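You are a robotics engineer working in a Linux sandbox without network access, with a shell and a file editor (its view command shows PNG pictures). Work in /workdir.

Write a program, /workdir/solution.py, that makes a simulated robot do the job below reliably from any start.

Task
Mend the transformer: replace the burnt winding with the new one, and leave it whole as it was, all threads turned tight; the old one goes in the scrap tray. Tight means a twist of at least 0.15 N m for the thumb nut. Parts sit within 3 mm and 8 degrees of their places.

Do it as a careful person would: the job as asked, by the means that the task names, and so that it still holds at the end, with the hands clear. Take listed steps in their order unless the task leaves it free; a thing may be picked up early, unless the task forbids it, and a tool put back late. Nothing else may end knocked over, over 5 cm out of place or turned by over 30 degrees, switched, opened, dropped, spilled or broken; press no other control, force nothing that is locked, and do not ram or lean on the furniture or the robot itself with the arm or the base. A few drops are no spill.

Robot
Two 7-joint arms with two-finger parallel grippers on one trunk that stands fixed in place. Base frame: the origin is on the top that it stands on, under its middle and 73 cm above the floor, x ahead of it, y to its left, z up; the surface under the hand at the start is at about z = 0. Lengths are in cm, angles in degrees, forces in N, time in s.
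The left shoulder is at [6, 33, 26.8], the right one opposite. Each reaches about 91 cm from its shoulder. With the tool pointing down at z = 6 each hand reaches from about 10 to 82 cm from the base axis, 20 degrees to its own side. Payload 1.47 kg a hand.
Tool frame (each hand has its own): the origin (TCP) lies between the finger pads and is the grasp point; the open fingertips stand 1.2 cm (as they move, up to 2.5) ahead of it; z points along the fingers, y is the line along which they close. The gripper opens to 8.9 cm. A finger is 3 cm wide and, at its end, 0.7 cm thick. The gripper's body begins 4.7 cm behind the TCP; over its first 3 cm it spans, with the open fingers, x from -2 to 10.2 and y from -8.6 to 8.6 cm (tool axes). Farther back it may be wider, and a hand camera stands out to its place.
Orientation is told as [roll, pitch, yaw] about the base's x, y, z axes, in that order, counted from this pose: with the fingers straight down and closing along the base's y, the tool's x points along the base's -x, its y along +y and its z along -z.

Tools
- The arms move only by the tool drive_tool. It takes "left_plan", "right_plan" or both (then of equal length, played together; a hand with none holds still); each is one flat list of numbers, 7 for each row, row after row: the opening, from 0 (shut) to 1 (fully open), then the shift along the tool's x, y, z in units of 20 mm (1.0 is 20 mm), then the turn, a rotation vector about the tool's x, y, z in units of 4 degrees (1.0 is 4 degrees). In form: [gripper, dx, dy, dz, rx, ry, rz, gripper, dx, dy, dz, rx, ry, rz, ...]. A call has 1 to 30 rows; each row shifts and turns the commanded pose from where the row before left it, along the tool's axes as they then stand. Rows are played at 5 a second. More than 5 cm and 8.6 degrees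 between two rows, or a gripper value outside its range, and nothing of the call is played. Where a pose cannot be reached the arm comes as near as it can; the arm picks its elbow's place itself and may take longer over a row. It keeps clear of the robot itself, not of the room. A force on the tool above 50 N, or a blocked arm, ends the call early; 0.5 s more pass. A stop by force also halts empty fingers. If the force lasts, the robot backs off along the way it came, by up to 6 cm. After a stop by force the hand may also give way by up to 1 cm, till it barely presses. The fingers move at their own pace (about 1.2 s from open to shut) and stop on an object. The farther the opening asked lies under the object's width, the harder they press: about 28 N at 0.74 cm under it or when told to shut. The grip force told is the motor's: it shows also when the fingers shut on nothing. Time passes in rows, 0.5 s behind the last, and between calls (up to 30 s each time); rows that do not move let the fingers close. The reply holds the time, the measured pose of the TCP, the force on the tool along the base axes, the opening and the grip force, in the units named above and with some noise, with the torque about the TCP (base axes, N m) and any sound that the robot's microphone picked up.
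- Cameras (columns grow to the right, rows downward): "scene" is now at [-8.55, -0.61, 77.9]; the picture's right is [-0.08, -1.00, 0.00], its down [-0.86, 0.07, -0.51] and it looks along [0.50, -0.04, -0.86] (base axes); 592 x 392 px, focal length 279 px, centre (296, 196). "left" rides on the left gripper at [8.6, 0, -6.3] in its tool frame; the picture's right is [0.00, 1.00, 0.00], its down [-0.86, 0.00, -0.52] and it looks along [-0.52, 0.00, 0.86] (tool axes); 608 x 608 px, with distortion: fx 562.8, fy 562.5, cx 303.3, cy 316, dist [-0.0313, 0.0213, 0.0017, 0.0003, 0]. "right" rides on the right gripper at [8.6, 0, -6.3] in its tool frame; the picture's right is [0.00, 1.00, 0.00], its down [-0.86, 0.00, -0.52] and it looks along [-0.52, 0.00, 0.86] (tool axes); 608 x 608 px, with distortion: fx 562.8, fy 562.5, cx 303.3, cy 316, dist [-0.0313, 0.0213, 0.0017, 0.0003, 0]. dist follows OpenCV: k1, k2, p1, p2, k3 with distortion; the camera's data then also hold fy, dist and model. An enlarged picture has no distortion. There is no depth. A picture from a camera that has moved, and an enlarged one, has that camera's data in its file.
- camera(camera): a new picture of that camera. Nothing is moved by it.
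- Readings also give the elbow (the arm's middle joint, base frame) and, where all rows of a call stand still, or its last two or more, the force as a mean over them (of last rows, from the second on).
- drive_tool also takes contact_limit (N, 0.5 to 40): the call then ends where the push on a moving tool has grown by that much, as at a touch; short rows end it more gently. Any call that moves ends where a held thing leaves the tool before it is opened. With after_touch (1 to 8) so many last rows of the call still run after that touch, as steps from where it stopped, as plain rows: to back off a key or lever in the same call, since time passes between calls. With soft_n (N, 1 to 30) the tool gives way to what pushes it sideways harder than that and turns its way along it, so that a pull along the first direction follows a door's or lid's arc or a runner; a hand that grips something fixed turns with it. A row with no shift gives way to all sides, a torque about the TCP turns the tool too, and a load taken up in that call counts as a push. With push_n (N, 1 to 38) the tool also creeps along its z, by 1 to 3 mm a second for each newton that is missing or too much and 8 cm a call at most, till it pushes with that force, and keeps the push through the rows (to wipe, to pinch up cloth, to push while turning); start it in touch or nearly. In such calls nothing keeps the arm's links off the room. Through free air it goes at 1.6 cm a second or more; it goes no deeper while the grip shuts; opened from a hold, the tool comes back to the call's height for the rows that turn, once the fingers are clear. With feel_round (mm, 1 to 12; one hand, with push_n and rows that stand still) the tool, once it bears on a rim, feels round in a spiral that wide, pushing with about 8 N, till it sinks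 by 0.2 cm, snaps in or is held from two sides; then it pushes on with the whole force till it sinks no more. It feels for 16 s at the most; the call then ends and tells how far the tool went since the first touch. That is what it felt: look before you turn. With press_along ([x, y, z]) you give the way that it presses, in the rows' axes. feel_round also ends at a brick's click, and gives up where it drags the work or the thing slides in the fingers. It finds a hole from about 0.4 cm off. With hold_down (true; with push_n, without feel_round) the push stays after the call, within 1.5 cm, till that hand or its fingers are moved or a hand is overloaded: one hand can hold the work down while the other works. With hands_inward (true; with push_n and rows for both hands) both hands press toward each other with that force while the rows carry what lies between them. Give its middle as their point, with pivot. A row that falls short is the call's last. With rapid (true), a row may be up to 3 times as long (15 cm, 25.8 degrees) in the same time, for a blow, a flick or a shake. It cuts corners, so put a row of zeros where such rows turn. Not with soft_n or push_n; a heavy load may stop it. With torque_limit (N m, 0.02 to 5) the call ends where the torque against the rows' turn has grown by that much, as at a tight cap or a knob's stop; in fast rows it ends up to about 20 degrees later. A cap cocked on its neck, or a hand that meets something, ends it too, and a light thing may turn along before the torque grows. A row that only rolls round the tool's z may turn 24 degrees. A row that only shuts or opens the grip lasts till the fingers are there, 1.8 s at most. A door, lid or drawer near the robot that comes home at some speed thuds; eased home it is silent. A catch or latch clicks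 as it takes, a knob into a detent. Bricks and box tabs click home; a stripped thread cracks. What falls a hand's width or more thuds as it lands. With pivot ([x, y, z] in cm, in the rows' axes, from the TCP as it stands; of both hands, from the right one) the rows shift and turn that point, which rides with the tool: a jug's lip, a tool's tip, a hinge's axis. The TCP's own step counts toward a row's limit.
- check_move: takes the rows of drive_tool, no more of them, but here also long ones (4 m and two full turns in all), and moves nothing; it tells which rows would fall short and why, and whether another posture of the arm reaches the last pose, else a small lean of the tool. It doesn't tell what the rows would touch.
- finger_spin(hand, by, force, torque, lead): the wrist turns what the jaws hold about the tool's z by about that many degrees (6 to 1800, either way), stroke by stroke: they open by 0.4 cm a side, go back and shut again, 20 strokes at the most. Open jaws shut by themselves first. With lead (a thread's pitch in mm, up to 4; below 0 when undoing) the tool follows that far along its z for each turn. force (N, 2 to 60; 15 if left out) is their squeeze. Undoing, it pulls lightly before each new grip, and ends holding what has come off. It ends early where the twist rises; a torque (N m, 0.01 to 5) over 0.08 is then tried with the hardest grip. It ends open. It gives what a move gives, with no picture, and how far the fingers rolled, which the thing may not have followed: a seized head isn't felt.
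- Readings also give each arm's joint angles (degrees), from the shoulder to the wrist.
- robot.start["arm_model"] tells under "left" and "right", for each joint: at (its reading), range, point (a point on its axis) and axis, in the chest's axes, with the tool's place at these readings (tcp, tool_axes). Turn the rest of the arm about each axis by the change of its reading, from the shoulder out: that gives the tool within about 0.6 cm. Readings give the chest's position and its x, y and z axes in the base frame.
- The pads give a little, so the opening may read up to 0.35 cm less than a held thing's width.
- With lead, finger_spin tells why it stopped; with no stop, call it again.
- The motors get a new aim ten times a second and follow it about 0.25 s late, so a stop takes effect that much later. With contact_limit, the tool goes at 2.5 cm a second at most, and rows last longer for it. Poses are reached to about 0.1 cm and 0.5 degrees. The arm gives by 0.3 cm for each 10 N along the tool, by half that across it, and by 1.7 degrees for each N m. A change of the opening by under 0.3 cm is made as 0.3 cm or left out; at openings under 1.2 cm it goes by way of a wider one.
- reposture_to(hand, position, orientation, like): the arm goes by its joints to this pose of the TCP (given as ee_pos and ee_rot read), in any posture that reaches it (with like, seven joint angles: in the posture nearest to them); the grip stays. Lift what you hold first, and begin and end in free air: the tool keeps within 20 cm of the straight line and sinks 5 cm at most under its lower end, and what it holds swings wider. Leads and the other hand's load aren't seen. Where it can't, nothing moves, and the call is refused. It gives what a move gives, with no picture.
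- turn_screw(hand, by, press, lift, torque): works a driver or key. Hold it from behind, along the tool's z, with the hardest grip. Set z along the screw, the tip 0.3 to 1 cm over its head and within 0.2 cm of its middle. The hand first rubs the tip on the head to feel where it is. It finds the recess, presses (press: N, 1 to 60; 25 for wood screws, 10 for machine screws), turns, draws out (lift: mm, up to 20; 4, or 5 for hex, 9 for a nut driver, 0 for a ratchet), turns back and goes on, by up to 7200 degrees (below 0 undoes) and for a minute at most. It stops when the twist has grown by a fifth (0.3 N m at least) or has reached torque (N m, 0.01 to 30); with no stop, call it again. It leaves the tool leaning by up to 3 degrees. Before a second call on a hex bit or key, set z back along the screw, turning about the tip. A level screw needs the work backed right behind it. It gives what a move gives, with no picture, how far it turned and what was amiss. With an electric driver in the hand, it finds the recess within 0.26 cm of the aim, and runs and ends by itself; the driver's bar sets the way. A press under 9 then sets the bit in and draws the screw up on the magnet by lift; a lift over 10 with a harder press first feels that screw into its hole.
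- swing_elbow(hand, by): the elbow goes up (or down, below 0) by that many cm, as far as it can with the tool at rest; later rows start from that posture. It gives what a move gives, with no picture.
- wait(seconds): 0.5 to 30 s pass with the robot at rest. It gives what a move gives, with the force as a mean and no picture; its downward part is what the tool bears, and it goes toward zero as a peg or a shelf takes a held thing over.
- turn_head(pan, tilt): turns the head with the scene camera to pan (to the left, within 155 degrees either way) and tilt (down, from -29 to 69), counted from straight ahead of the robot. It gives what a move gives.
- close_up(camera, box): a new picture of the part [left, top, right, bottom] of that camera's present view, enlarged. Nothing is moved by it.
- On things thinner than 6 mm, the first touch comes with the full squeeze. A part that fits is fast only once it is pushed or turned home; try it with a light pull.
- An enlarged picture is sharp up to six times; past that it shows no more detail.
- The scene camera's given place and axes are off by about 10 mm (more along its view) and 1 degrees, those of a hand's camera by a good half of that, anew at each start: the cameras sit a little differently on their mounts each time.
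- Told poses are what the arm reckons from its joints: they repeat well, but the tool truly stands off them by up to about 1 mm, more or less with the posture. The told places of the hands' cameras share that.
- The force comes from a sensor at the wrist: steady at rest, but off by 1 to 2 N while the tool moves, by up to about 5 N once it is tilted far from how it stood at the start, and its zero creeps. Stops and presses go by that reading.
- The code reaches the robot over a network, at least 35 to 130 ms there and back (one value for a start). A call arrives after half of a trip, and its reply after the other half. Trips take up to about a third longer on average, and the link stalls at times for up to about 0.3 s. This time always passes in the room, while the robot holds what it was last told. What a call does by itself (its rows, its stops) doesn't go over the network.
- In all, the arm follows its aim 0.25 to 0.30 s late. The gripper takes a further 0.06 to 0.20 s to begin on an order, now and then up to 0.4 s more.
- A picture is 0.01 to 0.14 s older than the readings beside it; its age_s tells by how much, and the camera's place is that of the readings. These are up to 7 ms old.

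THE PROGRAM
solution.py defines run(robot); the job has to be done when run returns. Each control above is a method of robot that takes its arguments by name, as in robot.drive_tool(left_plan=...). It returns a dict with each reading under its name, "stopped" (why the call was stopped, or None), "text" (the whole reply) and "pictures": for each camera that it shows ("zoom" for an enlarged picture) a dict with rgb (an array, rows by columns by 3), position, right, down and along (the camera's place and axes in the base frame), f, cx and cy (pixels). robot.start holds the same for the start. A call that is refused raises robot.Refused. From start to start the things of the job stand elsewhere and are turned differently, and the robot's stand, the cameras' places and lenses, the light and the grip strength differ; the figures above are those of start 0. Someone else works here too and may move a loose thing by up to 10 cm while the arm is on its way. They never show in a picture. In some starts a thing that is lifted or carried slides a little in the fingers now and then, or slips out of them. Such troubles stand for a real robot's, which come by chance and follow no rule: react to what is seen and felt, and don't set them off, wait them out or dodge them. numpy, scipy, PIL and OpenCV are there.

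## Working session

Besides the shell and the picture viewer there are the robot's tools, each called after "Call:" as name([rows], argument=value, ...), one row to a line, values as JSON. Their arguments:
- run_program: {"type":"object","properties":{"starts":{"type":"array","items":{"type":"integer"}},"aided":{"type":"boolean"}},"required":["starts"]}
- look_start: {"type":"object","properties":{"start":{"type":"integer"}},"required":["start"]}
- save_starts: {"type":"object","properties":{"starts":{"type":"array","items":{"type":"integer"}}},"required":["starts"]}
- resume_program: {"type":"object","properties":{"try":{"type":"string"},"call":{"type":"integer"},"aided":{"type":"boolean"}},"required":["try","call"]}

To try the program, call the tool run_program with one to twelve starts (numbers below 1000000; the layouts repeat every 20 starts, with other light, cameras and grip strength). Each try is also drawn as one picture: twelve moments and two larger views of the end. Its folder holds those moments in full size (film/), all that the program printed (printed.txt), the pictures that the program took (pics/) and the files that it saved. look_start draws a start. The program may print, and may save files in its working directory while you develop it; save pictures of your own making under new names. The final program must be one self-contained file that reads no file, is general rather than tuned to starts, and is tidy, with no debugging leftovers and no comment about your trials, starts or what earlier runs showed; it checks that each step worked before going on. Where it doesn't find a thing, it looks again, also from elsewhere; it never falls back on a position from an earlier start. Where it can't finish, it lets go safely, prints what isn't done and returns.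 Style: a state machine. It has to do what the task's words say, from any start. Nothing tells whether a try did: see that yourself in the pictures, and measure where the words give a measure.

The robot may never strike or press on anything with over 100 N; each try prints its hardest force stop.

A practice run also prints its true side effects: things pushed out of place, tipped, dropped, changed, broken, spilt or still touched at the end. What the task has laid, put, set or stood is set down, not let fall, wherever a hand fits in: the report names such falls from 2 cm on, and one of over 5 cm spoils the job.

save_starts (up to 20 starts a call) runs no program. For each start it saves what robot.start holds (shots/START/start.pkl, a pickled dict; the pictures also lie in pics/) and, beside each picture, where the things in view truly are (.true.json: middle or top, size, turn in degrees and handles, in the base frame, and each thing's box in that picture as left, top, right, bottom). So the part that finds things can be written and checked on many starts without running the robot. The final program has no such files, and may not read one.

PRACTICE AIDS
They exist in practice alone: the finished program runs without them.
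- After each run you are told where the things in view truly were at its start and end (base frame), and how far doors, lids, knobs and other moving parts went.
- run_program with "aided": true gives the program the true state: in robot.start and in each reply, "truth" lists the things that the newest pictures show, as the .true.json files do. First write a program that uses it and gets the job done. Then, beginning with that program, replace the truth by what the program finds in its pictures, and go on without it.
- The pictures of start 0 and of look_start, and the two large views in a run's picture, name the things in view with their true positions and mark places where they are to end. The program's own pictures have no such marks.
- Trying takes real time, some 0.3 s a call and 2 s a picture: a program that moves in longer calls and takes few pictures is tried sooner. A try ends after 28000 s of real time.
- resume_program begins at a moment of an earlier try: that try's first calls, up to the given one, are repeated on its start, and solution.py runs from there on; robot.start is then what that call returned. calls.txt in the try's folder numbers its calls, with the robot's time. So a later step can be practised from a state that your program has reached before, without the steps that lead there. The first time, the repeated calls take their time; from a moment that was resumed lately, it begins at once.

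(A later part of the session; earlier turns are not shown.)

```bash
cd /workdir && cat dev/src/e_scene.py
```

```text
# ---------------------------------------------------------------- what is known of the bench

TALLEST = 28.0
GLIMPSED, SEEN, FOUND, WELL_SEEN = 0.45, 0.53, 0.65, 0.73
ON_BENCH = (1.0, 1.0, 0.08, 0.3, 0.3, 5.0)
ON_SEAT = (0.1, 0.1, 0.03, 0.3, 0.3, 1.0)
ANYHOW = (1.0, 1.0, 1.0, 15.0, 15.0, 15.0)


@dataclass(eq=False)
class Thing:
    name: str
    kind: Kind
    place: str                  # "frame", "loose", "tray", "hand" or "lost"
    seat: tuple = None          # where it belongs on the frame
    pose: np.ndarray = None     # where it is, or was last seen
    thread: float = 0.0         # how far a nut stands above its seat
    tight: bool = False

    @property
    def shape(self):
        return self.kind.shape

    @property
    def body(self):
        return Body(self.shape, self.pose)

    @property
    def middle(self):
        return carry(self.pose, self.kind.middle)

    @property
    def stands(self):
        """Whether it is upright on the bench."""
        return lean(self.pose) < 3 and self.pose[2, 3] < 0.3


def swung(pose, angles):
    return [turned(pose, angle, pose[:3, 3]) for angle in angles]


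def attitudes(kind, anyhow):
    """Poses over the origin in which the kind rests on the bench or, if anyhow, all poses about the origin."""
    step = 6 if kind is BAR else 10 if kind.size[0] > 8 else 18
    yaws = range(0, max(180, int(kind.period)), step)
    top = 180 if kind.two_sided else 360
    if not anyhow:
        return [kind.resting(roll, yaw) for roll in kind.rests if roll % 360 < top
                for yaw in (yaws if kind.period or roll % 180 else (0,))]
    pitches = sorted(range(-54, 55, max(9, step)), key=abs) if kind.period else (0,)
    rolls = range(0, top, {BAR: 45, CORE: 30}.get(kind, 18))
    return [kind.about_middle(*angles) for angles in product(rolls, pitches, yaws)]


def settled(kind, pose):
    """The pose in its plainest form, made exact if it is close to one of rest on the bench."""
    middle = carry(pose, kind.middle)
    if kind.two_sided and pose[2, 2] < 0:
        pose = kind.flipped(pose)
    if not kind.period:
        pose = squared(pose, np.cross(UP, pose[:3, 2]))
    for roll in kind.rests:
        exact = shift(*middle[:2]) @ kind.resting(roll, heading(pose))
        if np.abs(Body(kind.shape, exact).corners() - Body(kind.shape, pose).corners()).max() < 0.33:
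            return exact
    return pose


class Scene:
    """The things of the job, and for every other spot of the bench how high something may stand there."""

    def __init__(self):
        self.mount, self.calibrated = Mount(), False
        self.frame, self.tray = Thing("transformer", FRAME, "lost"), Thing("scrap tray", TRAY, "lost")
        self.burnt = Thing("burnt winding", BURNT_WINDING, "frame", (LEG, 0, 3.4))
        self.new = Thing("new winding", NEW_WINDING, "lost", (LEG, 0, 3.4))
        self.parts = [self.burnt, self.new,
                      Thing("collar", COLLAR, "frame", (LEG, 0, 5.9)),
                      Thing("upper core", CORE, "frame", (0, 0, 5.0)),
                      Thing("clamp bar", BAR, "frame", (0, 0, 8.6)),
                      Thing("first thumb nut", NUT, "frame", (STUD, 0, 9.6)),
                      Thing("second thumb nut", NUT, "frame", (-STUD, 0, 9.6))]
        self.cells = np.mgrid[-25:75.0, -75:55.0, :1].transpose(1, 2, 3, 0)[:, :, 0]
        self.heights = np.full(self.cells.shape[:2], TALLEST)

    def seat(self, part):
        return self.frame.pose @ shift(*part.seat) @ shift(z=part.thread)

    def assembly(self, without=None):
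        """The shape of the frame with the parts that are on it."""
        return FRAME.shape + [prism.moved(np.add(part.seat, (0, 0, part.thread)), 0.5) for part in self.parts
                              if part.place == "frame" and part is not without for prism in part.shape]

    def bodies(self, without=None):
        bodies = [thing.body for thing in (self.tray, *self.parts)
                  if thing.place in ("loose", "tray", "hand") and thing is not without]
        if self.frame.place == "loose" and self.frame is not without:
            bodies.append(Body(self.assembly(without), self.frame.pose))
        return bodies

    def shape_of(self, thing):
        return self.assembly() if thing is self.frame else thing.shape

    def over_frame(self, points, margin):
        local = carry(inv(self.frame.pose), points)
        return (np.abs(local[..., :2]) < np.add((8.5, 5.5), margin)).all(-1)

    def on_seat(self, part):
        """Whether the part's pose is that of its seat, within 3 mm and 6 degrees."""
        offset = inv(self.seat(part)) @ part.pose
        twist = wrap(heading(offset), part.kind.period) if part.kind.period else 0.0
        return np.abs(offset[:3, 3]).max() < 0.3 and max(lean(offset), abs(twist)) < 6

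    def in_tray(self, part):
        local = carry(inv(self.tray.pose), part.middle)
        return bool((np.abs(local) < (*(TRAY.size / 2 - 0.5), 3.3)).all())

    # the map of heights

    def carve(self, view):
        """Nothing stands where the camera looks through to the bare bench."""
        bare = cv2.erode(cv2.medianBlur(view.mask("bench"), 5), np.ones((5, 5)))
        for height in np.arange(0.0, TALLEST, 1.5):
            pixels = view.project(self.cells + height * UP)
            free = view.within(pixels) & (sample(bare, pixels) > 0.5)
            self.heights[free] = np.minimum(self.heights[free], height)

    def cells_under(self, body, margin):
        outline = cv2.convexHull(body.corners()[:, :2].astype(np.float32))[:, 0].astype(float)
        return Prism(outline, -9, 9).distance(self.cells.reshape(-1, 3)).reshape(self.heights.shape) < margin

    def explain(self, thing):
        """The bench under a thing that was found holds nothing else."""
        self.heights[self.cells_under(thing.body, 1.5)] = 0

    def obstacles(self, without=None):
        """Points on all that the gripper has to keep off."""
        cross = ndimage.generate_binary_structure(2, 1)
        heights = ndimage.maximum_filter(self.heights, footprint=cross)
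        beside = ndimage.minimum_filter(heights, footprint=cross)
        tops = (self.cells + heights[..., None] * UP)[heights > 0]
        sides = [self.cells[(beside < height) & (height < heights)] + height * UP
                 for height in np.arange(1.0, TALLEST, 2.0)]
        return np.vstack([tops, *sides, *(body.skin(0.6) for body in self.bodies(without))])

    # finding things

    def confirm(self, thing, view, reach=0.8):
        """Look for the thing close to where it should be, and put its pose right."""
        start = level(thing.pose) if thing in (self.frame, self.tray) else thing.pose
        guesses = swung(start, (0, -5, 5) if thing.kind.period else (0,))
        pose, merit = find_near(self.shape_of(thing), guesses, reach, view, self.bodies(thing), ON_BENCH)
        if merit > SEEN:
            thing.pose = pose
        return merit > SEEN

    def intrudes(self, thing, pose, depth):
        """Whether at that pose the thing would be that deep in the bench or in another thing."""
        skin = Body(thing.shape, pose).skin(0.7)
        return skin[:, 2].min() < -depth or any(np.mean(other.distance(skin) < 0.1 - depth / 2) > 0.08
                                                for other in self.bodies(thing))

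    def examine(self, thing, pose, views):
        """The pose close by that suits the views best, and its rating."""
        kind, shape, others = thing.kind, self.shape_of(thing), self.bodies(thing)
        if not self.calibrated:
            return fit(shape, pose, views, others, (1, 1, 1, 1, 1, 5))
        if not thing.seat or len(views) < 2:
            return fit(shape, pose, views, others, ON_BENCH)
        pose, _ = fit(shape, pose, views, others, ANYHOW, shift(*carry(pose, kind.middle)))
        starts = [pose, kind.flipped(pose)] if kind is NUT else [pose]
        if kind is BAR:
            starts += matches(shape, [pose @ shift(x) for x in (0, -3, 3)], 2.0, views, others)[:1]
        pose, merit = max((fit(shape, start, views, others, ANYHOW, shift(*carry(start, kind.middle)))
                           for start in starts), key=lambda pair: evidence(Body(shape, pair[0]), views, others))
        return settled(kind, pose), 0.0 if self.intrudes(thing, pose, 0.4) else merit

    def spots(self, thing, masks):
        """The points at which the views agree best on a patch of the thing's colour."""
        kind = thing.kind
        near_bare = ndimage.minimum_filter(self.heights, 5 + int(kind.size[1])) == 0
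        floor = self.cells[near_bare] if self.calibrated else self.cells.reshape(-1, 3)
        points = floor + kind.middle[2] * UP
        if thing.seat and thing.pose is not None:
            over = floor[self.over_frame(floor, 3.0)]
            points = np.vstack([floor + 0.8 * UP, floor + 2.0 * UP, *(over + z * UP for z in range(3, 12))])
        votes, voters = np.zeros(len(points)), np.full(len(points), 0.7)
        for view, mask in masks.items():
            width = math.sqrt(kind.size.prod()) * view.scale(view.at_height(view.size / 2, 2.0))
            shown = view.shows(points, [])
            votes[shown] += sample(patches(mask, width), view.project(points[shown]))
            voters += shown
        votes /= voters
        spots = []
        while len(spots) < 8 and votes.max() > 0.01:
            spots.append(points[votes.argmax()])
            votes[np.linalg.norm(points - spots[-1], axis=1) < 2 + kind.size[0] / 4] = 0
        return spots

    def poses_at(self, thing, spot, masks, anyhow):
        """(pose, rating) for the ways in which the thing may lie at the spot."""
        kind = thing.kind
        views = [view for view in masks if view.shows(spot[None], [])[0]]
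        views = sorted(views, key=lambda view: np.abs(view.project(spot) - view.size / 2).max())
        views = views[:4 if self.calibrated else 1]
        if len(views) < 1 + anyhow:
            return []
        guesses = [shift(*spot[:2 + anyhow]) @ pose for pose in attitudes(kind, anyhow)]
        poses = matches(self.shape_of(thing), guesses, 0.25 * kind.size.max() + 1.2, views,
                        rise=1.8 * anyhow, masks=masks if thing.seat else None)
        poses = (pose for pose in poses[:150] if not self.intrudes(thing, pose, 0.9))
        return [self.examine(thing, pose, views) for pose in islice(poses, 8 if anyhow else 2)]

    def candidates(self, thing, views):
        """(pose, rating) wherever the views seem to show the thing, the likeliest first."""
        masks = {view: view.unexplained(thing.shape[0].colour, self.bodies(thing)) for view in views}
        spots, found = self.spots(thing, masks), []
        trials = [(spot, False) for spot in spots if spot[2] < 4]
        if thing.seat and thing.pose is not None:
            found.append(self.examine(thing, raised(self.seat(thing), THREAD * (thing.kind is NUT)), views))
            trials += [(spot, True) for spot in spots[:5]]
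        for spot, anyhow in trials:
            if self.calibrated and any(merit > WELL_SEEN for _, merit in found):
                break
            found += self.poses_at(thing, spot, masks, anyhow)
        return sorted((pair for pair in found if pair[1] > GLIMPSED), key=lambda pair: -pair[1])

    def calibrate(self, views):
        """Work out the camera's mount and the frame's pose from views all round the frame."""
        frame = Body(self.assembly(), level(self.frame.pose))
        marks = np.array([[x, y, z] for x in (-7, 7) for y, z in ((-4, 2), (4, 2), (0, 10))], float)
        sightings = []
        for view in views:
            pose, merit = find_near(frame.shape, swung(frame.pose, (0, -4, 4)), 4.0, view, [], (1, 1, 1, 2, 2, 3))
            if merit > SEEN:
                sightings.append((view, view.project(carry(pose, marks))))
        if len(sightings) < 5:
            raise Setback("the transformer is not seen from enough sides")
        start = frame.pose

        def misfit(values):
            self.mount.pose, frame.pose = motion(values[:6]), start @ shift(*values[6:8]) @ turn(z=values[8])
            return np.concatenate([values[:6], *((view.project(carry(frame.pose, marks)) - pixels).ravel()
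                                                 for view, pixels in sightings)])

        misfit(least_squares(misfit, np.zeros(9), loss="soft_l1").x)
        views = [view for view, _ in sightings]
        for spreads in ((3, 2), (1.5, 1.2, 1.0, 1.0)):
            adjust([Trace(frame, view, []) for view in views],
                   [(self.mount, [0.5] * 6, self.mount.pose), (frame, (1, 1, 0, 0, 0, 2), frame.pose),
                    *((view.slack, [0.05] * 6, view.slack.pose) for view in views)], spreads)
        if rating(frame, views, []) < 0.65:
            raise Setback("the views of the transformer do not agree")
        self.frame.pose, self.frame.place, self.calibrated = frame.pose, "loose", True
```

```bash
cd /workdir && cat dev/src/f_moves.py
```

```text
# ---------------------------------------------------------------- ways to take and to put down

FINGER_PLAY, NARROW_PLAY = 1.3, 0.7
TILTS = (0, -10, -20, -29, 15, 30, 45, 60)
STEEPEST_CANT = 42.0


@dataclass
class Option:
    """A pose for the tool, what speaks against it, and the width of the part between the fingers."""
    cost: float
    pose: np.ndarray
    width: float
    play: float = FINGER_PLAY

    @property
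    def opening(self):
        return self.width + self.play


def strain(tilt, cant):
    return 9 * math.sqrt(abs(tilt) + 1) + 1.5 * abs(cant)


def upright_grasp(part, yaw):
    pinch = part.kind.pinches[0]
    return tool_pose(carry(part.pose, pinch.middle), yaw) @ shift(z=pinch.depth - fingertip(pinch.width))


def plain_grasps(part):
    return [Option(0.0, upright_grasp(part, heading(part.pose) + spin), part.kind.width)
            for spin in range(0, 360, part.kind.period or 15)]


def all_grasps(part):
    """The ways to pinch a part, however it lies."""
    for pinch, sign in product(part.kind.pinches, (1, -1)):
        yaw, cant = yaw_and_cant(sign * part.pose[:3, :3] @ pinch.across)
        depths = [pinch.depth, *(depth for depth in (0.35, 0.22, 0.1) if depth < pinch.depth)]
        for tilt in TILTS if abs(cant) < STEEPEST_CANT else ():
            centred = tool_pose(carry(part.pose, pinch.middle), yaw, tilt, cant)
            for aside, depth in product((0, -0.7, 0.7, -1.25, 1.25), depths):
                pose = centred @ shift(aside, 0, depth - fingertip(pinch.width))
                cost = strain(tilt, cant) + 8 * abs(pinch.middle[0]) + 20 * abs(aside) + 10 * (pinch.depth / depth)
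                if min(headroom(pose, pinch.width), headroom(pose, pinch.width + FINGER_PLAY)) > 0:
                    yield from (Option(cost, pose, pinch.width), Option(cost + 15, pose, pinch.width, NARROW_PLAY))


def placements(kind, in_hand, width, urge):
    """(cost, the tool's pose) for standing the held part on the origin; a quarter turn off upright costs urge."""
    back = inv(in_hand)
    hanging = tool_pose((0, 0, 0), 0)
    yield 10 * urge + 500, raised(hanging, -Body(kind.shape, hanging @ in_hand).lowest())
    for quarters, unsettled, pose in kind.landings:
        tool = pose @ back
        _, tilt, cant = tool_angles(tool)
        if min(TILTS) - 3 < tilt < max(TILTS) + 3 and abs(cant) < STEEPEST_CANT:
            fall = max(0.0, -headroom(tool, width))
            if fall < 0.3:
                yield urge * quarters + strain(tilt, cant) + 3 * unsettled + 200 * fall, tool


def held_pose(part, tool):
    """The part's pose in the tool's frame; a round one has its x along the line of the pinch."""
    in_hand = inv(tool) @ part.pose
    return in_hand if part.kind.period else squared(in_hand, ACROSS)


# ---------------------------------------------------------------- moving among the things

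AMPLE_ROOM = 2.0
LEAST_ROOM = 0.2
LOOSE_TOP = 3.6
IN_FINGERS = (0.5, 0.03, 0.2, 0.5, 5.0, 0.5)


def clearance(shape, pose, obstacles):
    body = Body(shape, pose)
    corners = body.corners()
    near = obstacles[((obstacles > corners.min(0) - AMPLE_ROOM) & (obstacles < corners.max(0) + AMPLE_ROOM)).all(1)]
    return float(body.distance(near).min(initial=AMPLE_ROOM))


def room_at(option, obstacles):
    """The room beside the gripper; what lies under the fingertips is no hindrance."""
    floor = Body(finger_shape(option.width), option.pose).lowest() - 0.05
    return clearance(gripper_shape(option.opening), option.pose, obstacles[obstacles[:, 2] > floor])


class Worker:
    """The working hand with its camera: it looks, finds its way and knows what it holds."""

    def __init__(self, robot, scene):
        self.robot, self.scene, self.hand = robot, scene, Hand(robot, "right", robot.start)
        self.held = self.in_hand = self.grasp = None
        self.trusts_grip = True
        self.failed_grasps = []

    # finding a way

    def outline(self):
        """The gripper, with a box round what it holds."""
        if not self.held:
            return gripper_shape(self.hand.opening)
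        corners = Body(self.held.shape, self.in_hand).corners()
        low, high = corners.min(0), corners.max(0)
        box = Prism(oblong(*(high - low)[:2], *(high + low)[:2] / 2), low[2] - 5, high[2])
        return [*gripper_shape(self.grasp.width), box]

    def path(self, goal):
        """Up, across and down to goal, no higher than need be."""
        hand, shape, obstacles = self.hand, self.outline(), self.scene.obstacles(self.held)
        height = max(hand.aim[2, 3], goal[2, 3])
        while True:
            start, end = (raised(pose, height - pose[2, 3]) for pose in (hand.aim, goal))
            across = hand.route(start, end)
            if height >= HIGH or all(min(Body(shape, pose).lowest(), clearance(shape, pose, obstacles)) > 1.2
                                     for pose in across):
                return [*hand.straight(hand.aim, start), start, *across, end, *hand.straight(end, goal), goal]
            height = min(HIGH, height + 2)

    def can_go(self, above, pose, obstacles):
        """Whether the arm gets to the pose by way of the one above it."""
        shape = self.outline() if self.held else gripper_shape(self.hand.opening)
        heights = range(0, 24, 3) if slant(pose) > 8 else ()
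        return (all(clearance(shape, raised(above, height), obstacles) > 0.3 for height in heights)
                and self.hand.reaches([*self.path(above), pose]))

    def hardship(self, option, obstacles):
        """The cost of a pose that is cramped, awkward for the arm or like one that has failed."""
        hand, pose = self.hand, option.pose
        wrist = hand.wrist_at(pose)
        if abs(wrist) > WRIST_RANGE or (room := room_at(option, obstacles)) < LEAST_ROOM:
            return math.inf
        cramped = max(0.0, NEAREST_REACH - hand.radius(carry(pose, (0, 0, -22))))
        swing = abs(wrist - hand.wrist_at(hand.aim)) + abs(wrist) * (1 + slant(pose) / 3)
        failures = sum(alike(pose, failed, 2.0, 20) for failed in self.failed_grasps)
        return 15 * (AMPLE_ROOM - room) + 60 * max(0.0, 0.6 - room) + 10 * cramped + swing / 60 + 80 * failures

    def best_of(self, options, part, above, sequel=lambda option: 0.0):
        """The cheapest option that has room and that the arm reaches; sequel gives the cost of what follows it."""
        obstacles, unreached = self.scene.obstacles(part), []
        queue = sorted((option.cost, number, False, option) for number, option in enumerate(options))
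        while queue and queue[0][0] < math.inf and len(unreached) < 50:
            cost, number, judged, option = heapq.heappop(queue)
            if not judged:
                cost += self.hardship(option, obstacles)
                heapq.heappush(queue, (cost + sequel(option) if cost < math.inf else cost, number, True, option))
            elif not any(alike(option.pose, pose, 3.0, 9) for pose in unreached):
                if self.can_go(above(option.pose), option.pose, obstacles):
                    return option
                unreached.append(option.pose)
        raise NoWay(f"no way to the place for the {part.name}")

    def safe_height(self, points):
        """The height at which fingers or a part are clear of all that is under these points."""
        scene = self.scene
        over_frame = scene.frame.pose is not None and scene.over_frame(points, -0.5).any()
        return 1.0 + (STUD_TOP + 0.4 if over_frame else LOOSE_TOP)

    # moving

    def move(self, poses, **limits):
        arrived = self.hand.play(poses, **limits)
        self.check_hold()
        if not arrived:
            raise Setback("the hand met something")

    def travel(self, goal):
        self.move(self.path(goal))

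    def nudge(self, goal):
        self.move([*self.hand.straight(self.hand.aim, goal), goal])

    def creep(self, goal, limit=6):
        self.move(self.hand.straight(self.hand.aim, goal, 0.5), contact_limit=limit)

    def touch_down(self, goal, limit):
        """Lower the held part to goal, and on until it bears; tells how high above goal that was."""
        hand = self.hand
        poses = hand.straight(hand.aim, raised(goal, 0.8), 0.5) if hand.aim[2, 3] > goal[2, 3] + 1.3 else [hand.aim]
        hand.play(poses + hand.straight(poses[-1], raised(goal, -0.6), 0.25), contact_limit=limit, free=False)
        self.check_hold()
        return hand.pose[2, 3] - goal[2, 3]

    def withdraw(self):
        """Away until the fingers and their load are clear of what is under them."""
        hand = self.hand
        if not self.held and slant(hand.aim) > 8 and hand.aim[2, 3] < 15:
            hand.line(backed(hand.aim, 6.0), stride=1.5)
        corners = Body(self.outline(), hand.aim).corners()
        lowest = corners[:, 2].min()
        height = self.safe_height(np.vstack([corners[corners[:, 2] < lowest + 3], hand.aim[:3, 3]]))
        hand.rise(max(0.5, height - lowest), stride=1.5, rest=1)
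        self.check_hold()

    # looking

    def look(self):
        picture = self.robot.camera(camera="right")["pictures"]["right"]
        view = View(picture, self.hand.pose, self.hand.width, self.scene.mount)
        if self.scene.calibrated:
            self.scene.carve(view)
        if self.held:
            self.held.pose = view.tool @ self.in_hand
        return view

    def look_round(self, point):
        """Views of the point from high up on all sides, the side that takes the least turning first."""
        hand = self.hand
        point = hand.within_radii(np.array([*point[:2], HIGH - 2]), 24, 62)
        if not self.held:
            hand.opening = FULL_OPENING
        for wrist in (-125, -45, 45, 125)[::1 if hand.wrist_at(hand.aim) < 0 else -1]:
            pose = tool_pose(point, hand.wrist(point, wrist), 8) @ shift(x=3.0)
            if abs(hand.wrist_at(pose)) <= WRIST_RANGE and hand.reaches(self.path(pose)):
                self.travel(pose)
                yield self.look()

    def sight(self, thing, view):
        """Put the thing's pose right from the view; one that is not where it was is lost."""
        scene = self.scene
        carrier = scene.frame if thing.place == "frame" else thing
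        if not scene.confirm(carrier, view):
            carrier.place = "lost"
            raise Setback(f"the {carrier.name} is not where it was")
        if thing is carrier:
            return True
        pose, merit = fit(thing.shape, scene.seat(thing), [view], scene.bodies(thing), ON_SEAT)
        thing.pose = pose if merit > SEEN else scene.seat(thing)
        return merit > SEEN

    # holding

    def approach(self, part, options, sequel=lambda option: 0.0):
        """Bring the open fingers round the part by the best of the options."""
        height = self.safe_height(part.body.corners()) - part.body.lowest()

        def above(pose):
            return backed(pose, min(12.0, max(2.0, height) / -pose[2, 2]))

        self.grasp = grasp = self.best_of(options, part, above, sequel)
        self.hand.opening = grasp.opening
        self.travel(above(grasp.pose))
        for _ in range(3):
            before = part.pose
            self.sight(part, self.look())
            swing = heading(part.pose @ inv(before)) if part.kind.period or lean(before) % 180 > 30 else 0.0
            middle = carry(before, part.kind.middle)
            grasp.pose = shift(*part.middle - middle) @ turned(grasp.pose, swing, middle)
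            self.nudge(above(grasp.pose))
            if gap(part.pose, before) < 0.5:
                break
        self.failed_grasps.append(grasp.pose)
        self.creep(grasp.pose)

    def shut_on(self, part):
        self.hand.grip(0.0)
        if abs(self.hand.width - self.grasp.width) > 0.45:
            raise Setback(f"the fingers did not get the {part.name}")

    def take(self, part, in_hand):
        self.held, self.in_hand, part.place = part, in_hand, "hand"
        self.trusts_grip, self.failed_grasps = True, []

    def check_hold(self):
        """Feel whether the part is still between the fingers."""
        hand, part = self.hand, self.held
        if not part or (abs(hand.width - self.grasp.width) < 0.5 and hand.read("grip_force") > 8):
            return
        hand.pause(1.5)
        if hand.width < 0.5:
            self.held, part.place, part.pose = None, "lost", hand.pose
            raise Setback(f"the {part.name} slipped out")
        if abs(hand.width - self.grasp.width) > 0.5:
            self.grasp.width, self.trusts_grip = hand.width, False
            raise Setback(f"the {part.name} has turned in the fingers")

    def check_grip(self, view):
        """See how the held part sits in the fingers; tells whether it was seen there."""
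        part, others = self.held, self.scene.bodies(self.held)
        starts = [part.pose, NUT.flipped(part.pose)] if part.kind is NUT else [part.pose]
        fits = [find_near(part.shape, [start], 0.5, view, others, IN_FINGERS, view.tool) for start in starts]
        if max(merit for _, merit in fits) < 0.7:
            slid = [view.tool @ shift(z=depth + 2) @ turn(y=pitch) @ shift(z=-2) @ self.in_hand
                    for depth in (0, -0.6, 0.6, 1.2) for pitch in range(-40, 41, 8)]
            fits.append(find_near(part.shape, slid, 2.0, view, others, IN_FINGERS, view.tool))
        pose, merit = max(fits, key=lambda pair: evidence(Body(part.shape, pair[0]), [view], others))
        if merit > SEEN:
            part.pose = pose
            self.in_hand = held_pose(part, view.tool)
        return merit > SEEN

    def holds_squarely(self):
        """Whether the part is held well enough to go onto the frame."""
        kind = self.held.kind
        return (self.trusts_grip and abs(self.grasp.width - kind.width) < 0.1
                and abs(carry(self.in_hand, kind.middle)[0]) < 1.2 and slant(self.in_hand) < (8 if kind is NUT else 22))

    def release(self, place):
        part, self.held = self.held, None
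        part.place, part.pose = place, self.hand.pose @ self.in_hand
        self.hand.grip(self.grasp.opening)
```

```bash
cd /workdir && cat dev/src/g_job.py
```

```text
# ---------------------------------------------------------------- the job

TIGHT = 0.3
SURVEY = [((26, -16, HIGH), -90, 12), ((24, 14, HIGH), -90, 12), ((32, 12, HIGH), 180, 8),
          ((34, -16, HIGH), 180, 8), ((22, -3, HIGH), -10, 5)]
PARKING = [(15, 62, HIGH + 2), (20, 78, HIGH + 2)]
PATIENCE = 24


class State(Enum):
    STOW = auto()
    SURVEY = auto()
    CALIBRATE = auto()
    CHOOSE = auto()
    SEARCH = auto()
    UNSCREW = auto()
    PICK = auto()
    SET_DOWN = auto()
    INSERT = auto()
    SCREW_DOWN = auto()
    INSPECT = auto()
    RECOVER = auto()
    GIVE_UP = auto()
    FINISH = auto()
    DONE = auto()


class Job:
    """The state machine. Each state is the method of its name, which returns the next state."""

    def __init__(self, robot):
        self.robot, self.scene = robot, Scene()
        self.worker = Worker(robot, self.scene)
        self.hand = self.worker.hand
        self.thing = self.trouble = None
        self.views = []
        self.stowed = self.scrapped = self.inspected = False
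        self.effort, self.setbacks = Counter(), Counter()

    def run(self):
        state = State.STOW
        while state is not State.DONE:
            step = state, self.thing, self.scrapped
            self.effort[step] += state not in (State.CHOOSE, State.RECOVER)
            if self.effort[step] + 2 * self.setbacks[step] > PATIENCE:
                state = State.GIVE_UP
            try:
                state = getattr(self, state.name.lower())()
            except (Setback, self.robot.Refused) as trouble:
                print(f"{state.name.lower()}: {trouble}")
                self.trouble = trouble
                self.setbacks[step] += 1
                state = {State.GIVE_UP: State.FINISH, State.FINISH: State.DONE}.get(state, State.RECOVER)

    def setbacks_in(self, state):
        return self.setbacks[state, self.thing, self.scrapped]

    # getting ready

    def stow(self):
        """Put the left arm out of the way and give the right one a posture to work from."""
        idle = Hand(self.robot, "left", self.hand.reading)
        idle.draw_in()
        self.hand.draw_in()
        for point in PARKING:
            idle.reposture(tool_pose(point, -110), swivel=75)
        self.hand.reposture(tool_pose(*SURVEY[0]))
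        self.stowed = True
        return State.CHOOSE

    def survey_views(self, attempt):
        """Views of the whole bench, from other places with each attempt."""
        aside = turn(z=140 * attempt)[:3, 0] * min(attempt, 1) * 7
        for point, yaw, tilt in SURVEY:
            pose = tool_pose(point + aside, yaw, tilt)
            if self.hand.reaches(self.worker.path(pose)):
                self.worker.travel(pose)
                yield self.worker.look()

    def survey(self):
        scene = self.scene
        self.views = list(self.survey_views(self.setbacks.total()))
        scene.mount.bench = commonest_tint(self.views)
        found = scene.candidates(scene.frame, self.views)
        if not found or found[0][1] < SEEN:
            raise Setback("the transformer is not to be seen")
        scene.frame.pose = found[0][0]
        return State.CALIBRATE

    def calibrate(self):
        scene, worker, hand = self.scene, self.worker, self.hand
        middle = (*scene.frame.pose[:2, 3], TALLEST - 4)
        for wrist in (-130, -45, 45, 130)[::1 if hand.wrist_at(hand.aim) < 0 else -1]:
            pose = tool_pose(middle, hand.wrist(middle, wrist)) @ shift(x=-1)
            poses = [*hand.route(hand.aim, pose), pose]
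            if hand.reaches(poses):
                worker.move(poses)
                self.views.append(worker.look())
        scene.calibrate(self.views)
        for view in self.views:
            scene.carve(view)
        scene.explain(scene.frame)
        return State.CHOOSE

    # deciding

    def next_part(self):
        """The part whose turn it is: off from the top down to the burnt winding, then on again."""
        scene = self.scene
        if scene.burnt.place == "frame":
            return [part for part in scene.parts if part.place == "frame"][-1]
        if scene.burnt.place != "tray":
            return scene.burnt
        return next((part for part in scene.parts[1:]
                     if part.place != "frame" or (part.kind is NUT and not part.tight)), None)

    def choose(self):
        scene, worker = self.scene, self.worker
        if not scene.calibrated:
            return State.SURVEY if self.stowed else State.STOW
        lost = [thing for thing in (scene.frame, scene.tray, *scene.parts) if thing.place == "lost"]
        if lost:
            self.thing = lost[0]
            return State.SEARCH
        self.views, due = [], self.next_part()
        if worker.held:
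            self.thing = worker.held
            ready = worker.held is due and due is not scene.burnt and worker.holds_squarely()
            return State.INSERT if ready else State.SET_DOWN
        fallen = [part for part in scene.parts if part.place == "loose" and not part.stands]
        self.thing = part = fallen[0] if fallen else due
        if not part:
            return State.INSPECT
        if part.kind is NUT and part.place == "frame":
            return State.UNSCREW if scene.burnt.place == "frame" else State.SCREW_DOWN
        return State.PICK

    # finding

    def wide_views(self, thing):
        """Batches of views that cover ever more of the bench."""
        yield self.views
        yield list(self.survey_views(self.setbacks_in(State.SEARCH)))
        centre = (self.scene.frame if thing.pose is None else thing).pose[:3, 3]
        for bearing in (-90, 90, 0, 180):
            point = centre + 24 * turn(z=bearing + 45 * self.setbacks_in(State.SEARCH))[:3, 0]
            yield list(islice(self.worker.look_round(point), 3))

    def sightings(self, thing):
        """(pose, rating) for each place at which a look from all round shows the thing."""
        scene, visited = self.scene, []
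        leads = [] if thing.pose is None else [thing.pose]
        for views in self.wide_views(thing):
            leads += [pose for pose, _ in scene.candidates(thing, views)] if views else []
            for _ in range(3):
                leads = [lead for lead in leads if all(gap(level(lead), there) > 5 for there in visited)]
                if not leads:
                    break
                visited.append(level(leads[0]))
                found = scene.candidates(thing, list(self.worker.look_round(leads[0][:3, 3])))
                if found and gap(level(found[0][0]), visited[-1]) <= 8:
                    yield found[0]
                leads = [pose for pose, merit in found if merit > SEEN] + leads
            leads = []

    def search(self):
        scene, thing = self.scene, self.thing
        best = None, SEEN
        for sighting in self.sightings(thing):
            best = max(best, sighting, key=lambda pair: pair[1])
            if best[1] > FOUND:
                break
        if best[0] is None:
            raise Setback(f"the {thing.name} is not to be seen")
        thing.pose, thing.place = best[0], "loose"
        scene.explain(thing)
        if thing.seat and thing.kind is not NUT and scene.on_seat(thing):
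            thing.place = "frame"
        elif thing is scene.burnt and self.scrapped and scene.in_tray(thing):
            thing.place = "tray"
        return State.CHOOSE

    # the nuts

    def onto_nut(self, nut, wrist):
        """The option for the fingers round a nut on its stud, at that wrist angle."""
        nut.pose[2, 3] = self.scene.seat(nut)[2, 3]
        return Option(0.0, upright_grasp(nut, self.hand.wrist(nut.pose[:3, 3], wrist)), NUT.width)

    def wrist_span(self, nut):
        """The widest range of the wrist over which the hand can turn on the nut."""
        obstacles, spans = self.scene.obstacles(nut), [[]]
        nut.pose = self.scene.seat(nut)
        for wrist in range(-135, 136, 15):
            if room_at(self.onto_nut(nut, wrist), obstacles) > 1.0:
                spans[-1].append(wrist)
            else:
                spans.append([])
        widest = max(spans, key=len)
        for end in (0, -1):
            while widest and not self.hand.reaches(self.worker.path(self.onto_nut(nut, widest[end]).pose)):
                widest.pop(end)
        if len(widest) < 5:
            raise NoWay(f"no room to turn the {nut.name}")
        return widest[0], widest[-1]

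    def stroke(self, nut, angle, **limits):
        """Turn the gripped nut, downward by positive angles; tells whether it went the whole way."""
        before = self.hand.wrist_at(self.hand.pose)
        whole = self.hand.roll(angle, free=False, **limits)
        nut.thread -= PITCH * (self.hand.wrist_at(self.hand.pose) - before) / 360
        return whole

    def take_new_hold(self, nut, wrist):
        hand = self.hand
        hand.grip(NUT.width + FINGER_PLAY)
        hand.roll(wrist - hand.wrist_at(hand.aim))
        self.worker.nudge(self.onto_nut(nut, wrist).pose)

    def comes_off(self):
        """Pull lightly on the gripped nut."""
        self.hand.rise(0.3, rest=3, free=False)
        return self.hand.read("wrist_force")[2] > -2.5

    def spin(self, by, torque):
        hand = self.hand
        hand.reading = self.robot.finger_spin(hand=hand.side, by=by, force=45, torque=torque,
                                              lead=math.copysign(10 * PITCH, by))
        hand.aim, hand.opening = hand.pose, hand.width
        return hand.reading["stopped"] or ""

    def unscrew(self):
        worker, nut = self.worker, self.thing
        low, high = self.wrist_span(nut)
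        worker.approach(nut, [self.onto_nut(nut, high)])
        if nut.thread < PITCH:
            self.spin(-45, 0.8)
            nut.thread += PITCH * 45 / 360
        while nut.thread < 2 * THREAD:
            self.take_new_hold(nut, high)
            worker.shut_on(nut)
            in_hand = held_pose(nut, self.onto_nut(nut, high).pose)
            self.stroke(nut, low - high)
            if nut.thread > THREAD - 1.5 * PITCH and self.comes_off():
                worker.take(nut, in_hand)
                nut.thread = THREAD
                worker.withdraw()
                return State.CHOOSE
        nut.thread = 0.0
        raise Setback(f"the {nut.name} does not come off")

    def start_thread(self, nut, last_wrist):
        """Turn the held nut onto its stud, pressing lightly, and try it with a pull."""
        hand, axis = self.hand, (self.hand.aim @ self.worker.in_hand)[:3, 3]
        sweep = last_wrist - hand.wrist_at(hand.aim)
        start = raised(hand.pose, -0.12)
        hand.play([raised(turned(start, -angle, axis), -PITCH * angle / 360)
                   for angle in np.linspace(0, sweep, 2 + int(sweep / 8))], free=False)
        hand.rise(0.12, free=False)
        if self.comes_off():
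            raise Setback(f"the {nut.name} did not take the thread")
        nut.thread -= PITCH * sweep / 360

    def screw_down(self):
        worker, nut = self.worker, self.thing
        low, high = self.wrist_span(nut)
        worker.approach(nut, [self.onto_nut(nut, low)])
        while nut.thread > -2 * PITCH:
            worker.shut_on(nut)
            whole = self.stroke(nut, high - low, torque_limit=0.06)
            if not whole and nut.thread < 2 * PITCH:
                break
            if not whole:
                nut.thread -= 0.1 * PITCH
            self.take_new_hold(nut, low)
        nut.thread = 0.0
        for _ in range(8):
            self.take_new_hold(nut, low)
            if "torque asked" in self.spin(60, TIGHT):
                nut.tight = True
                worker.withdraw()
                return State.CHOOSE
        raise Setback(f"the {nut.name} does not get tight")

    # taking and placing

    def urge(self, part):
        """How much it matters that the part is put down upright."""
        return 20 if part is self.scene.burnt else 300

    def ease_out(self, part, goal):
        """Draw the gripped part out of its place; one that is caught there is let go again."""
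        worker, hand = self.worker, self.hand
        start = hand.aim
        free = hand.play(hand.straight(start, goal, 0.5), contact_limit=10)
        worker.check_hold()
        if not free:
            hand.line(start, stride=0.5, contact_limit=6)
            worker.release("lost")
            worker.failed_grasps.append(start)
            if part.kind is NUT and gap(part.pose, self.scene.seat(part)) < 0.6:
                part.place = "frame"
            raise Setback(f"the {part.name} is caught")

    def pick(self):
        worker, hand, part = self.worker, self.hand, self.thing

        def putting_down(grasp):
            ways = placements(part.kind, held_pose(part, grasp.pose), grasp.width, self.urge(part))
            return min(cost for cost, _ in ways)

        seated = part.place == "frame"
        if seated:
            part.pose = self.scene.seat(part)
        worker.approach(part, plain_grasps(part) if seated else all_grasps(part), putting_down)
        worker.shut_on(part)
        worker.take(part, held_pose(part, worker.grasp.pose))
        if seated:
            self.ease_out(part, raised(hand.aim, part.kind.rim + 0.5))
        elif not part.stands:
            backward = (slant(hand.aim) > 35) != self.setbacks_in(State.PICK) % 2
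            self.ease_out(part, backed(hand.aim, 5.0) if backward else raised(hand.aim, 4.0))
        worker.withdraw()
        return State.CHOOSE

    def tray_places(self):
        return [(2 * math.hypot(x, y), self.scene.tray.pose @ shift(x, y, TRAY.shape[0].high))
                for x in (-1.5, 0, 1.5) for y in (-3, 0, 3)]

    def bench_places(self, part, wanted_room, best_radius):
        """(cost, pose) on the free bench near the frame."""
        scene, cells = self.scene, self.scene.cells[::2, ::2].reshape(-1, 3)
        taken = cKDTree(scene.obstacles(part)[:, :2])
        radii = np.linalg.norm(cells[:, :2] - self.hand.shoulder[:2], axis=1)
        costs = np.linalg.norm(cells - scene.frame.pose[:3, 3], axis=1) + 3 * np.maximum(
            np.maximum(best_radius - radii, radii - 58), 0)
        places = []
        for yaw in (0, 90) if part.kind.period else (0,):
            pose = turn(z=heading(scene.frame.pose) + yaw)
            outline = along_outline(part.shape[0].outline, 2.0)[0] @ pose[:2, :2].T
            room = taken.query(cells[:, None, :2] + outline)[0].min(1)
            totals = costs + 8 * np.maximum(wanted_room - room, 0) + yaw / 30
            places += [(totals[k], shift(*cells[k]) @ pose) for k in np.argsort(totals)[:40] if room[k] > 2]
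        return places

    def set_down_options(self, part):
        """A part that will need turning up goes where there is room for it, facing the arm."""
        worker, hand = self.worker, self.hand
        if part is self.scene.burnt:
            near = roomy = self.tray_places()
        else:
            near, roomy = self.bench_places(part, 5.0, 26), self.bench_places(part, 10.0, 44)
        for cost, tool in placements(part.kind, worker.in_hand, worker.grasp.width, self.urge(part)):
            unfinished = cost > 300
            plain = not unfinished and slant(tool) < 25
            spins = [turn(z=spin) @ tool for spin in range(0, 360, part.kind.period if plain and part.kind.period else 15)]
            for (distance, place), spun in product(near if plain else roomy, spins):
                pose = place @ spun
                facing = 0.4 * abs(hand.wrist_at(pose)) if unfinished else 0.0
                yield Option(cost + distance + facing, pose, worker.grasp.width)

    def set_down(self):
        scene, worker, part = self.scene, self.worker, self.worker.held
        scrap = part is scene.burnt
        hover = STUD_TOP + 1.0 if scrap else LOOSE_TOP + 1.0
        goal = worker.best_of(self.set_down_options(part), part, lambda pose: raised(pose, hover)).pose
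        planned = worker.in_hand
        worker.travel(raised(goal, hover))
        view = worker.look()
        seen = worker.check_grip(view)
        if not alike(planned, worker.in_hand, 1.0, 10):
            return State.CHOOSE
        goal = goal @ planned @ inv(worker.in_hand)
        if scrap:
            before = scene.tray.pose
            worker.sight(scene.tray, view)
            goal = shift(*(scene.tray.pose - before)[:2, 3]) @ goal
        worker.nudge(raised(goal, hover))
        if worker.touch_down(goal, 3) > 0.8 and seen and self.setbacks_in(State.SET_DOWN) < 3:
            under = scene.cells_under(Body(part.shape, goal @ worker.in_hand), 1.0)
            scene.heights[under] = 0.0 if scrap else LOOSE_TOP
            raise Setback(f"the {part.name} does not reach the bench")
        worker.release("tray" if scrap else "loose")
        part.pose = settled(part.kind, part.pose)
        self.scrapped |= scrap
        if not scrap and not (seen and part.stands):
            part.place = "lost"
        worker.withdraw()
        return State.CHOOSE

    def line_up(self, part, goal):
        """Bring the held part just over its seat by eye; gives the tool's pose for the part at home."""
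        scene, worker = self.scene, self.worker
        spin = turn(z=heading(inv(scene.seat(part)) @ goal @ worker.in_hand))
        hover, low = self.hand.aim[2, 3] - goal[2, 3], part.kind.rim + 0.7
        for _ in range(6):
            view = worker.look()
            worker.sight(scene.frame, view)
            worker.trusts_grip = worker.check_grip(view)
            if not worker.holds_squarely():
                raise Setback(f"the {part.name} does not sit well in the fingers")
            before, goal = goal, scene.seat(part) @ spin @ inv(worker.in_hand)
            worker.nudge(raised(goal, hover))
            if gap(before, goal) < 0.3:
                if hover < low + 0.8:
                    break
                worker.creep(raised(goal, hover := low))
        return goal

    def insert(self):
        scene, worker, hand, part = self.scene, self.worker, self.hand, self.worker.held
        seat = scene.seat(part)
        hover = worker.safe_height(seat[:3, 3]) - seat[2, 3]
        options = [Option(0.0, seat @ turn(z=spin) @ inv(worker.in_hand), part.kind.width)
                   for spin in range(0, 360, part.kind.period or 15)]
        first, last = self.wrist_span(part) if part.kind is NUT else (0, 0)
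        for option in options if part.kind is NUT else ():
            option.cost = abs(hand.wrist_at(option.pose) - first - 5)
        goal = worker.best_of(options, part, lambda pose: raised(pose, hover)).pose
        worker.travel(raised(goal, hover))
        goal = self.line_up(part, goal)
        worker.trusts_grip = self.setbacks_in(State.INSERT) % 2 == 0
        if worker.touch_down(goal, 5) > 0.25:
            hand.play([hand.aim] * 2, push_n=8, feel_round=4)
            worker.check_hold()
            if hand.pose[2, 3] - goal[2, 3] > 0.25:
                raise Setback(f"the {part.name} does not go home")
        if part.kind is NUT:
            self.start_thread(part, last)
        worker.release("frame")
        worker.withdraw()
        if part.kind is not NUT and not worker.sight(part, worker.look()):
            part.place = "lost"
        return State.CHOOSE

    # ending

    def inspect(self):
        """Look the finished work over: the scrap in the tray, and the nuts down on the bar."""
        scene, worker = self.scene, self.worker
        for view in islice(worker.look_round(scene.tray.pose[:3, 3]), 1):
            worker.sight(scene.tray, view)
            worker.sight(scene.burnt, view)
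        if not scene.in_tray(scene.burnt):
            scene.burnt.place = "lost"
            raise Setback("the burnt winding is not in the tray")
        views = list(worker.look_round(scene.frame.pose[:3, 3]))
        scene.frame.pose, merit = scene.examine(scene.frame, scene.frame.pose, views)
        if merit < SEEN:
            scene.frame.place = "lost"
            raise Setback("the transformer is not where it was")
        for nut in scene.parts[-2:]:
            nut.pose, merit = fit(NUT.shape, scene.seat(nut), views, scene.bodies(nut), (0.1, 0.1, 1, 1, 1, 1))
            height = nut.pose[2, 3] - scene.seat(nut)[2, 3]
            if merit > SEEN and height > 0.35:
                self.thing, nut.tight, nut.thread = nut, False, min(height, THREAD)
                return State.UNSCREW
        self.inspected = True
        return State.FINISH

    def recover(self):
        """Let go of what is stuck, get clear, and where there was no way, look for one."""
        scene, worker, hand, thing = self.scene, self.worker, self.hand, self.thing
        if not worker.held and hand.opening == 0:
            hand.grip(min(FULL_OPENING, max(hand.width, 2.0) + FINGER_PLAY))
        worker.withdraw()
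        if thing is scene.burnt and thing.place == "loose" and scene.in_tray(thing):
            thing.place, self.scrapped = "tray", True
        elif isinstance(self.trouble, NoWay) and self.stowed:
            hand.draw_in()
            hand.reposture(tool_pose(*SURVEY[0]))
            if thing and scene.calibrated:
                list(worker.look_round((thing if thing.place == "loose" else scene.frame).pose[:3, 3]))
        return State.CHOOSE

    def give_up(self):
        """Put down what is held: in a good place if there is one, else gently where it is."""
        worker, hand = self.worker, self.hand
        try:
            if worker.held:
                self.set_down()
        finally:
            if worker.held:
                hand.rise(-hand.aim[2, 3], stride=0.5, contact_limit=3)
                worker.release("lost")
        return State.FINISH

    def finish(self):
        scene = self.scene
        if not self.inspected:
            undone = ["the burnt winding is not in the tray"] * (scene.burnt.place != "tray")
            undone += [f"the {part.name} is not on the frame" for part in scene.parts[1:] if part.place != "frame"]
            undone += [f"the {nut.name} is not known to be tight" for nut in scene.parts[-2:] if not nut.tight]
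            print("Not done:", "; ".join(undone) or "the work could not be looked over")
            self.hand.grip(min(FULL_OPENING, self.hand.width + FINGER_PLAY))
            self.worker.withdraw()
        self.worker.travel(tool_pose(*SURVEY[0]))
        return State.DONE


def run(robot):
    Job(robot).run()
```

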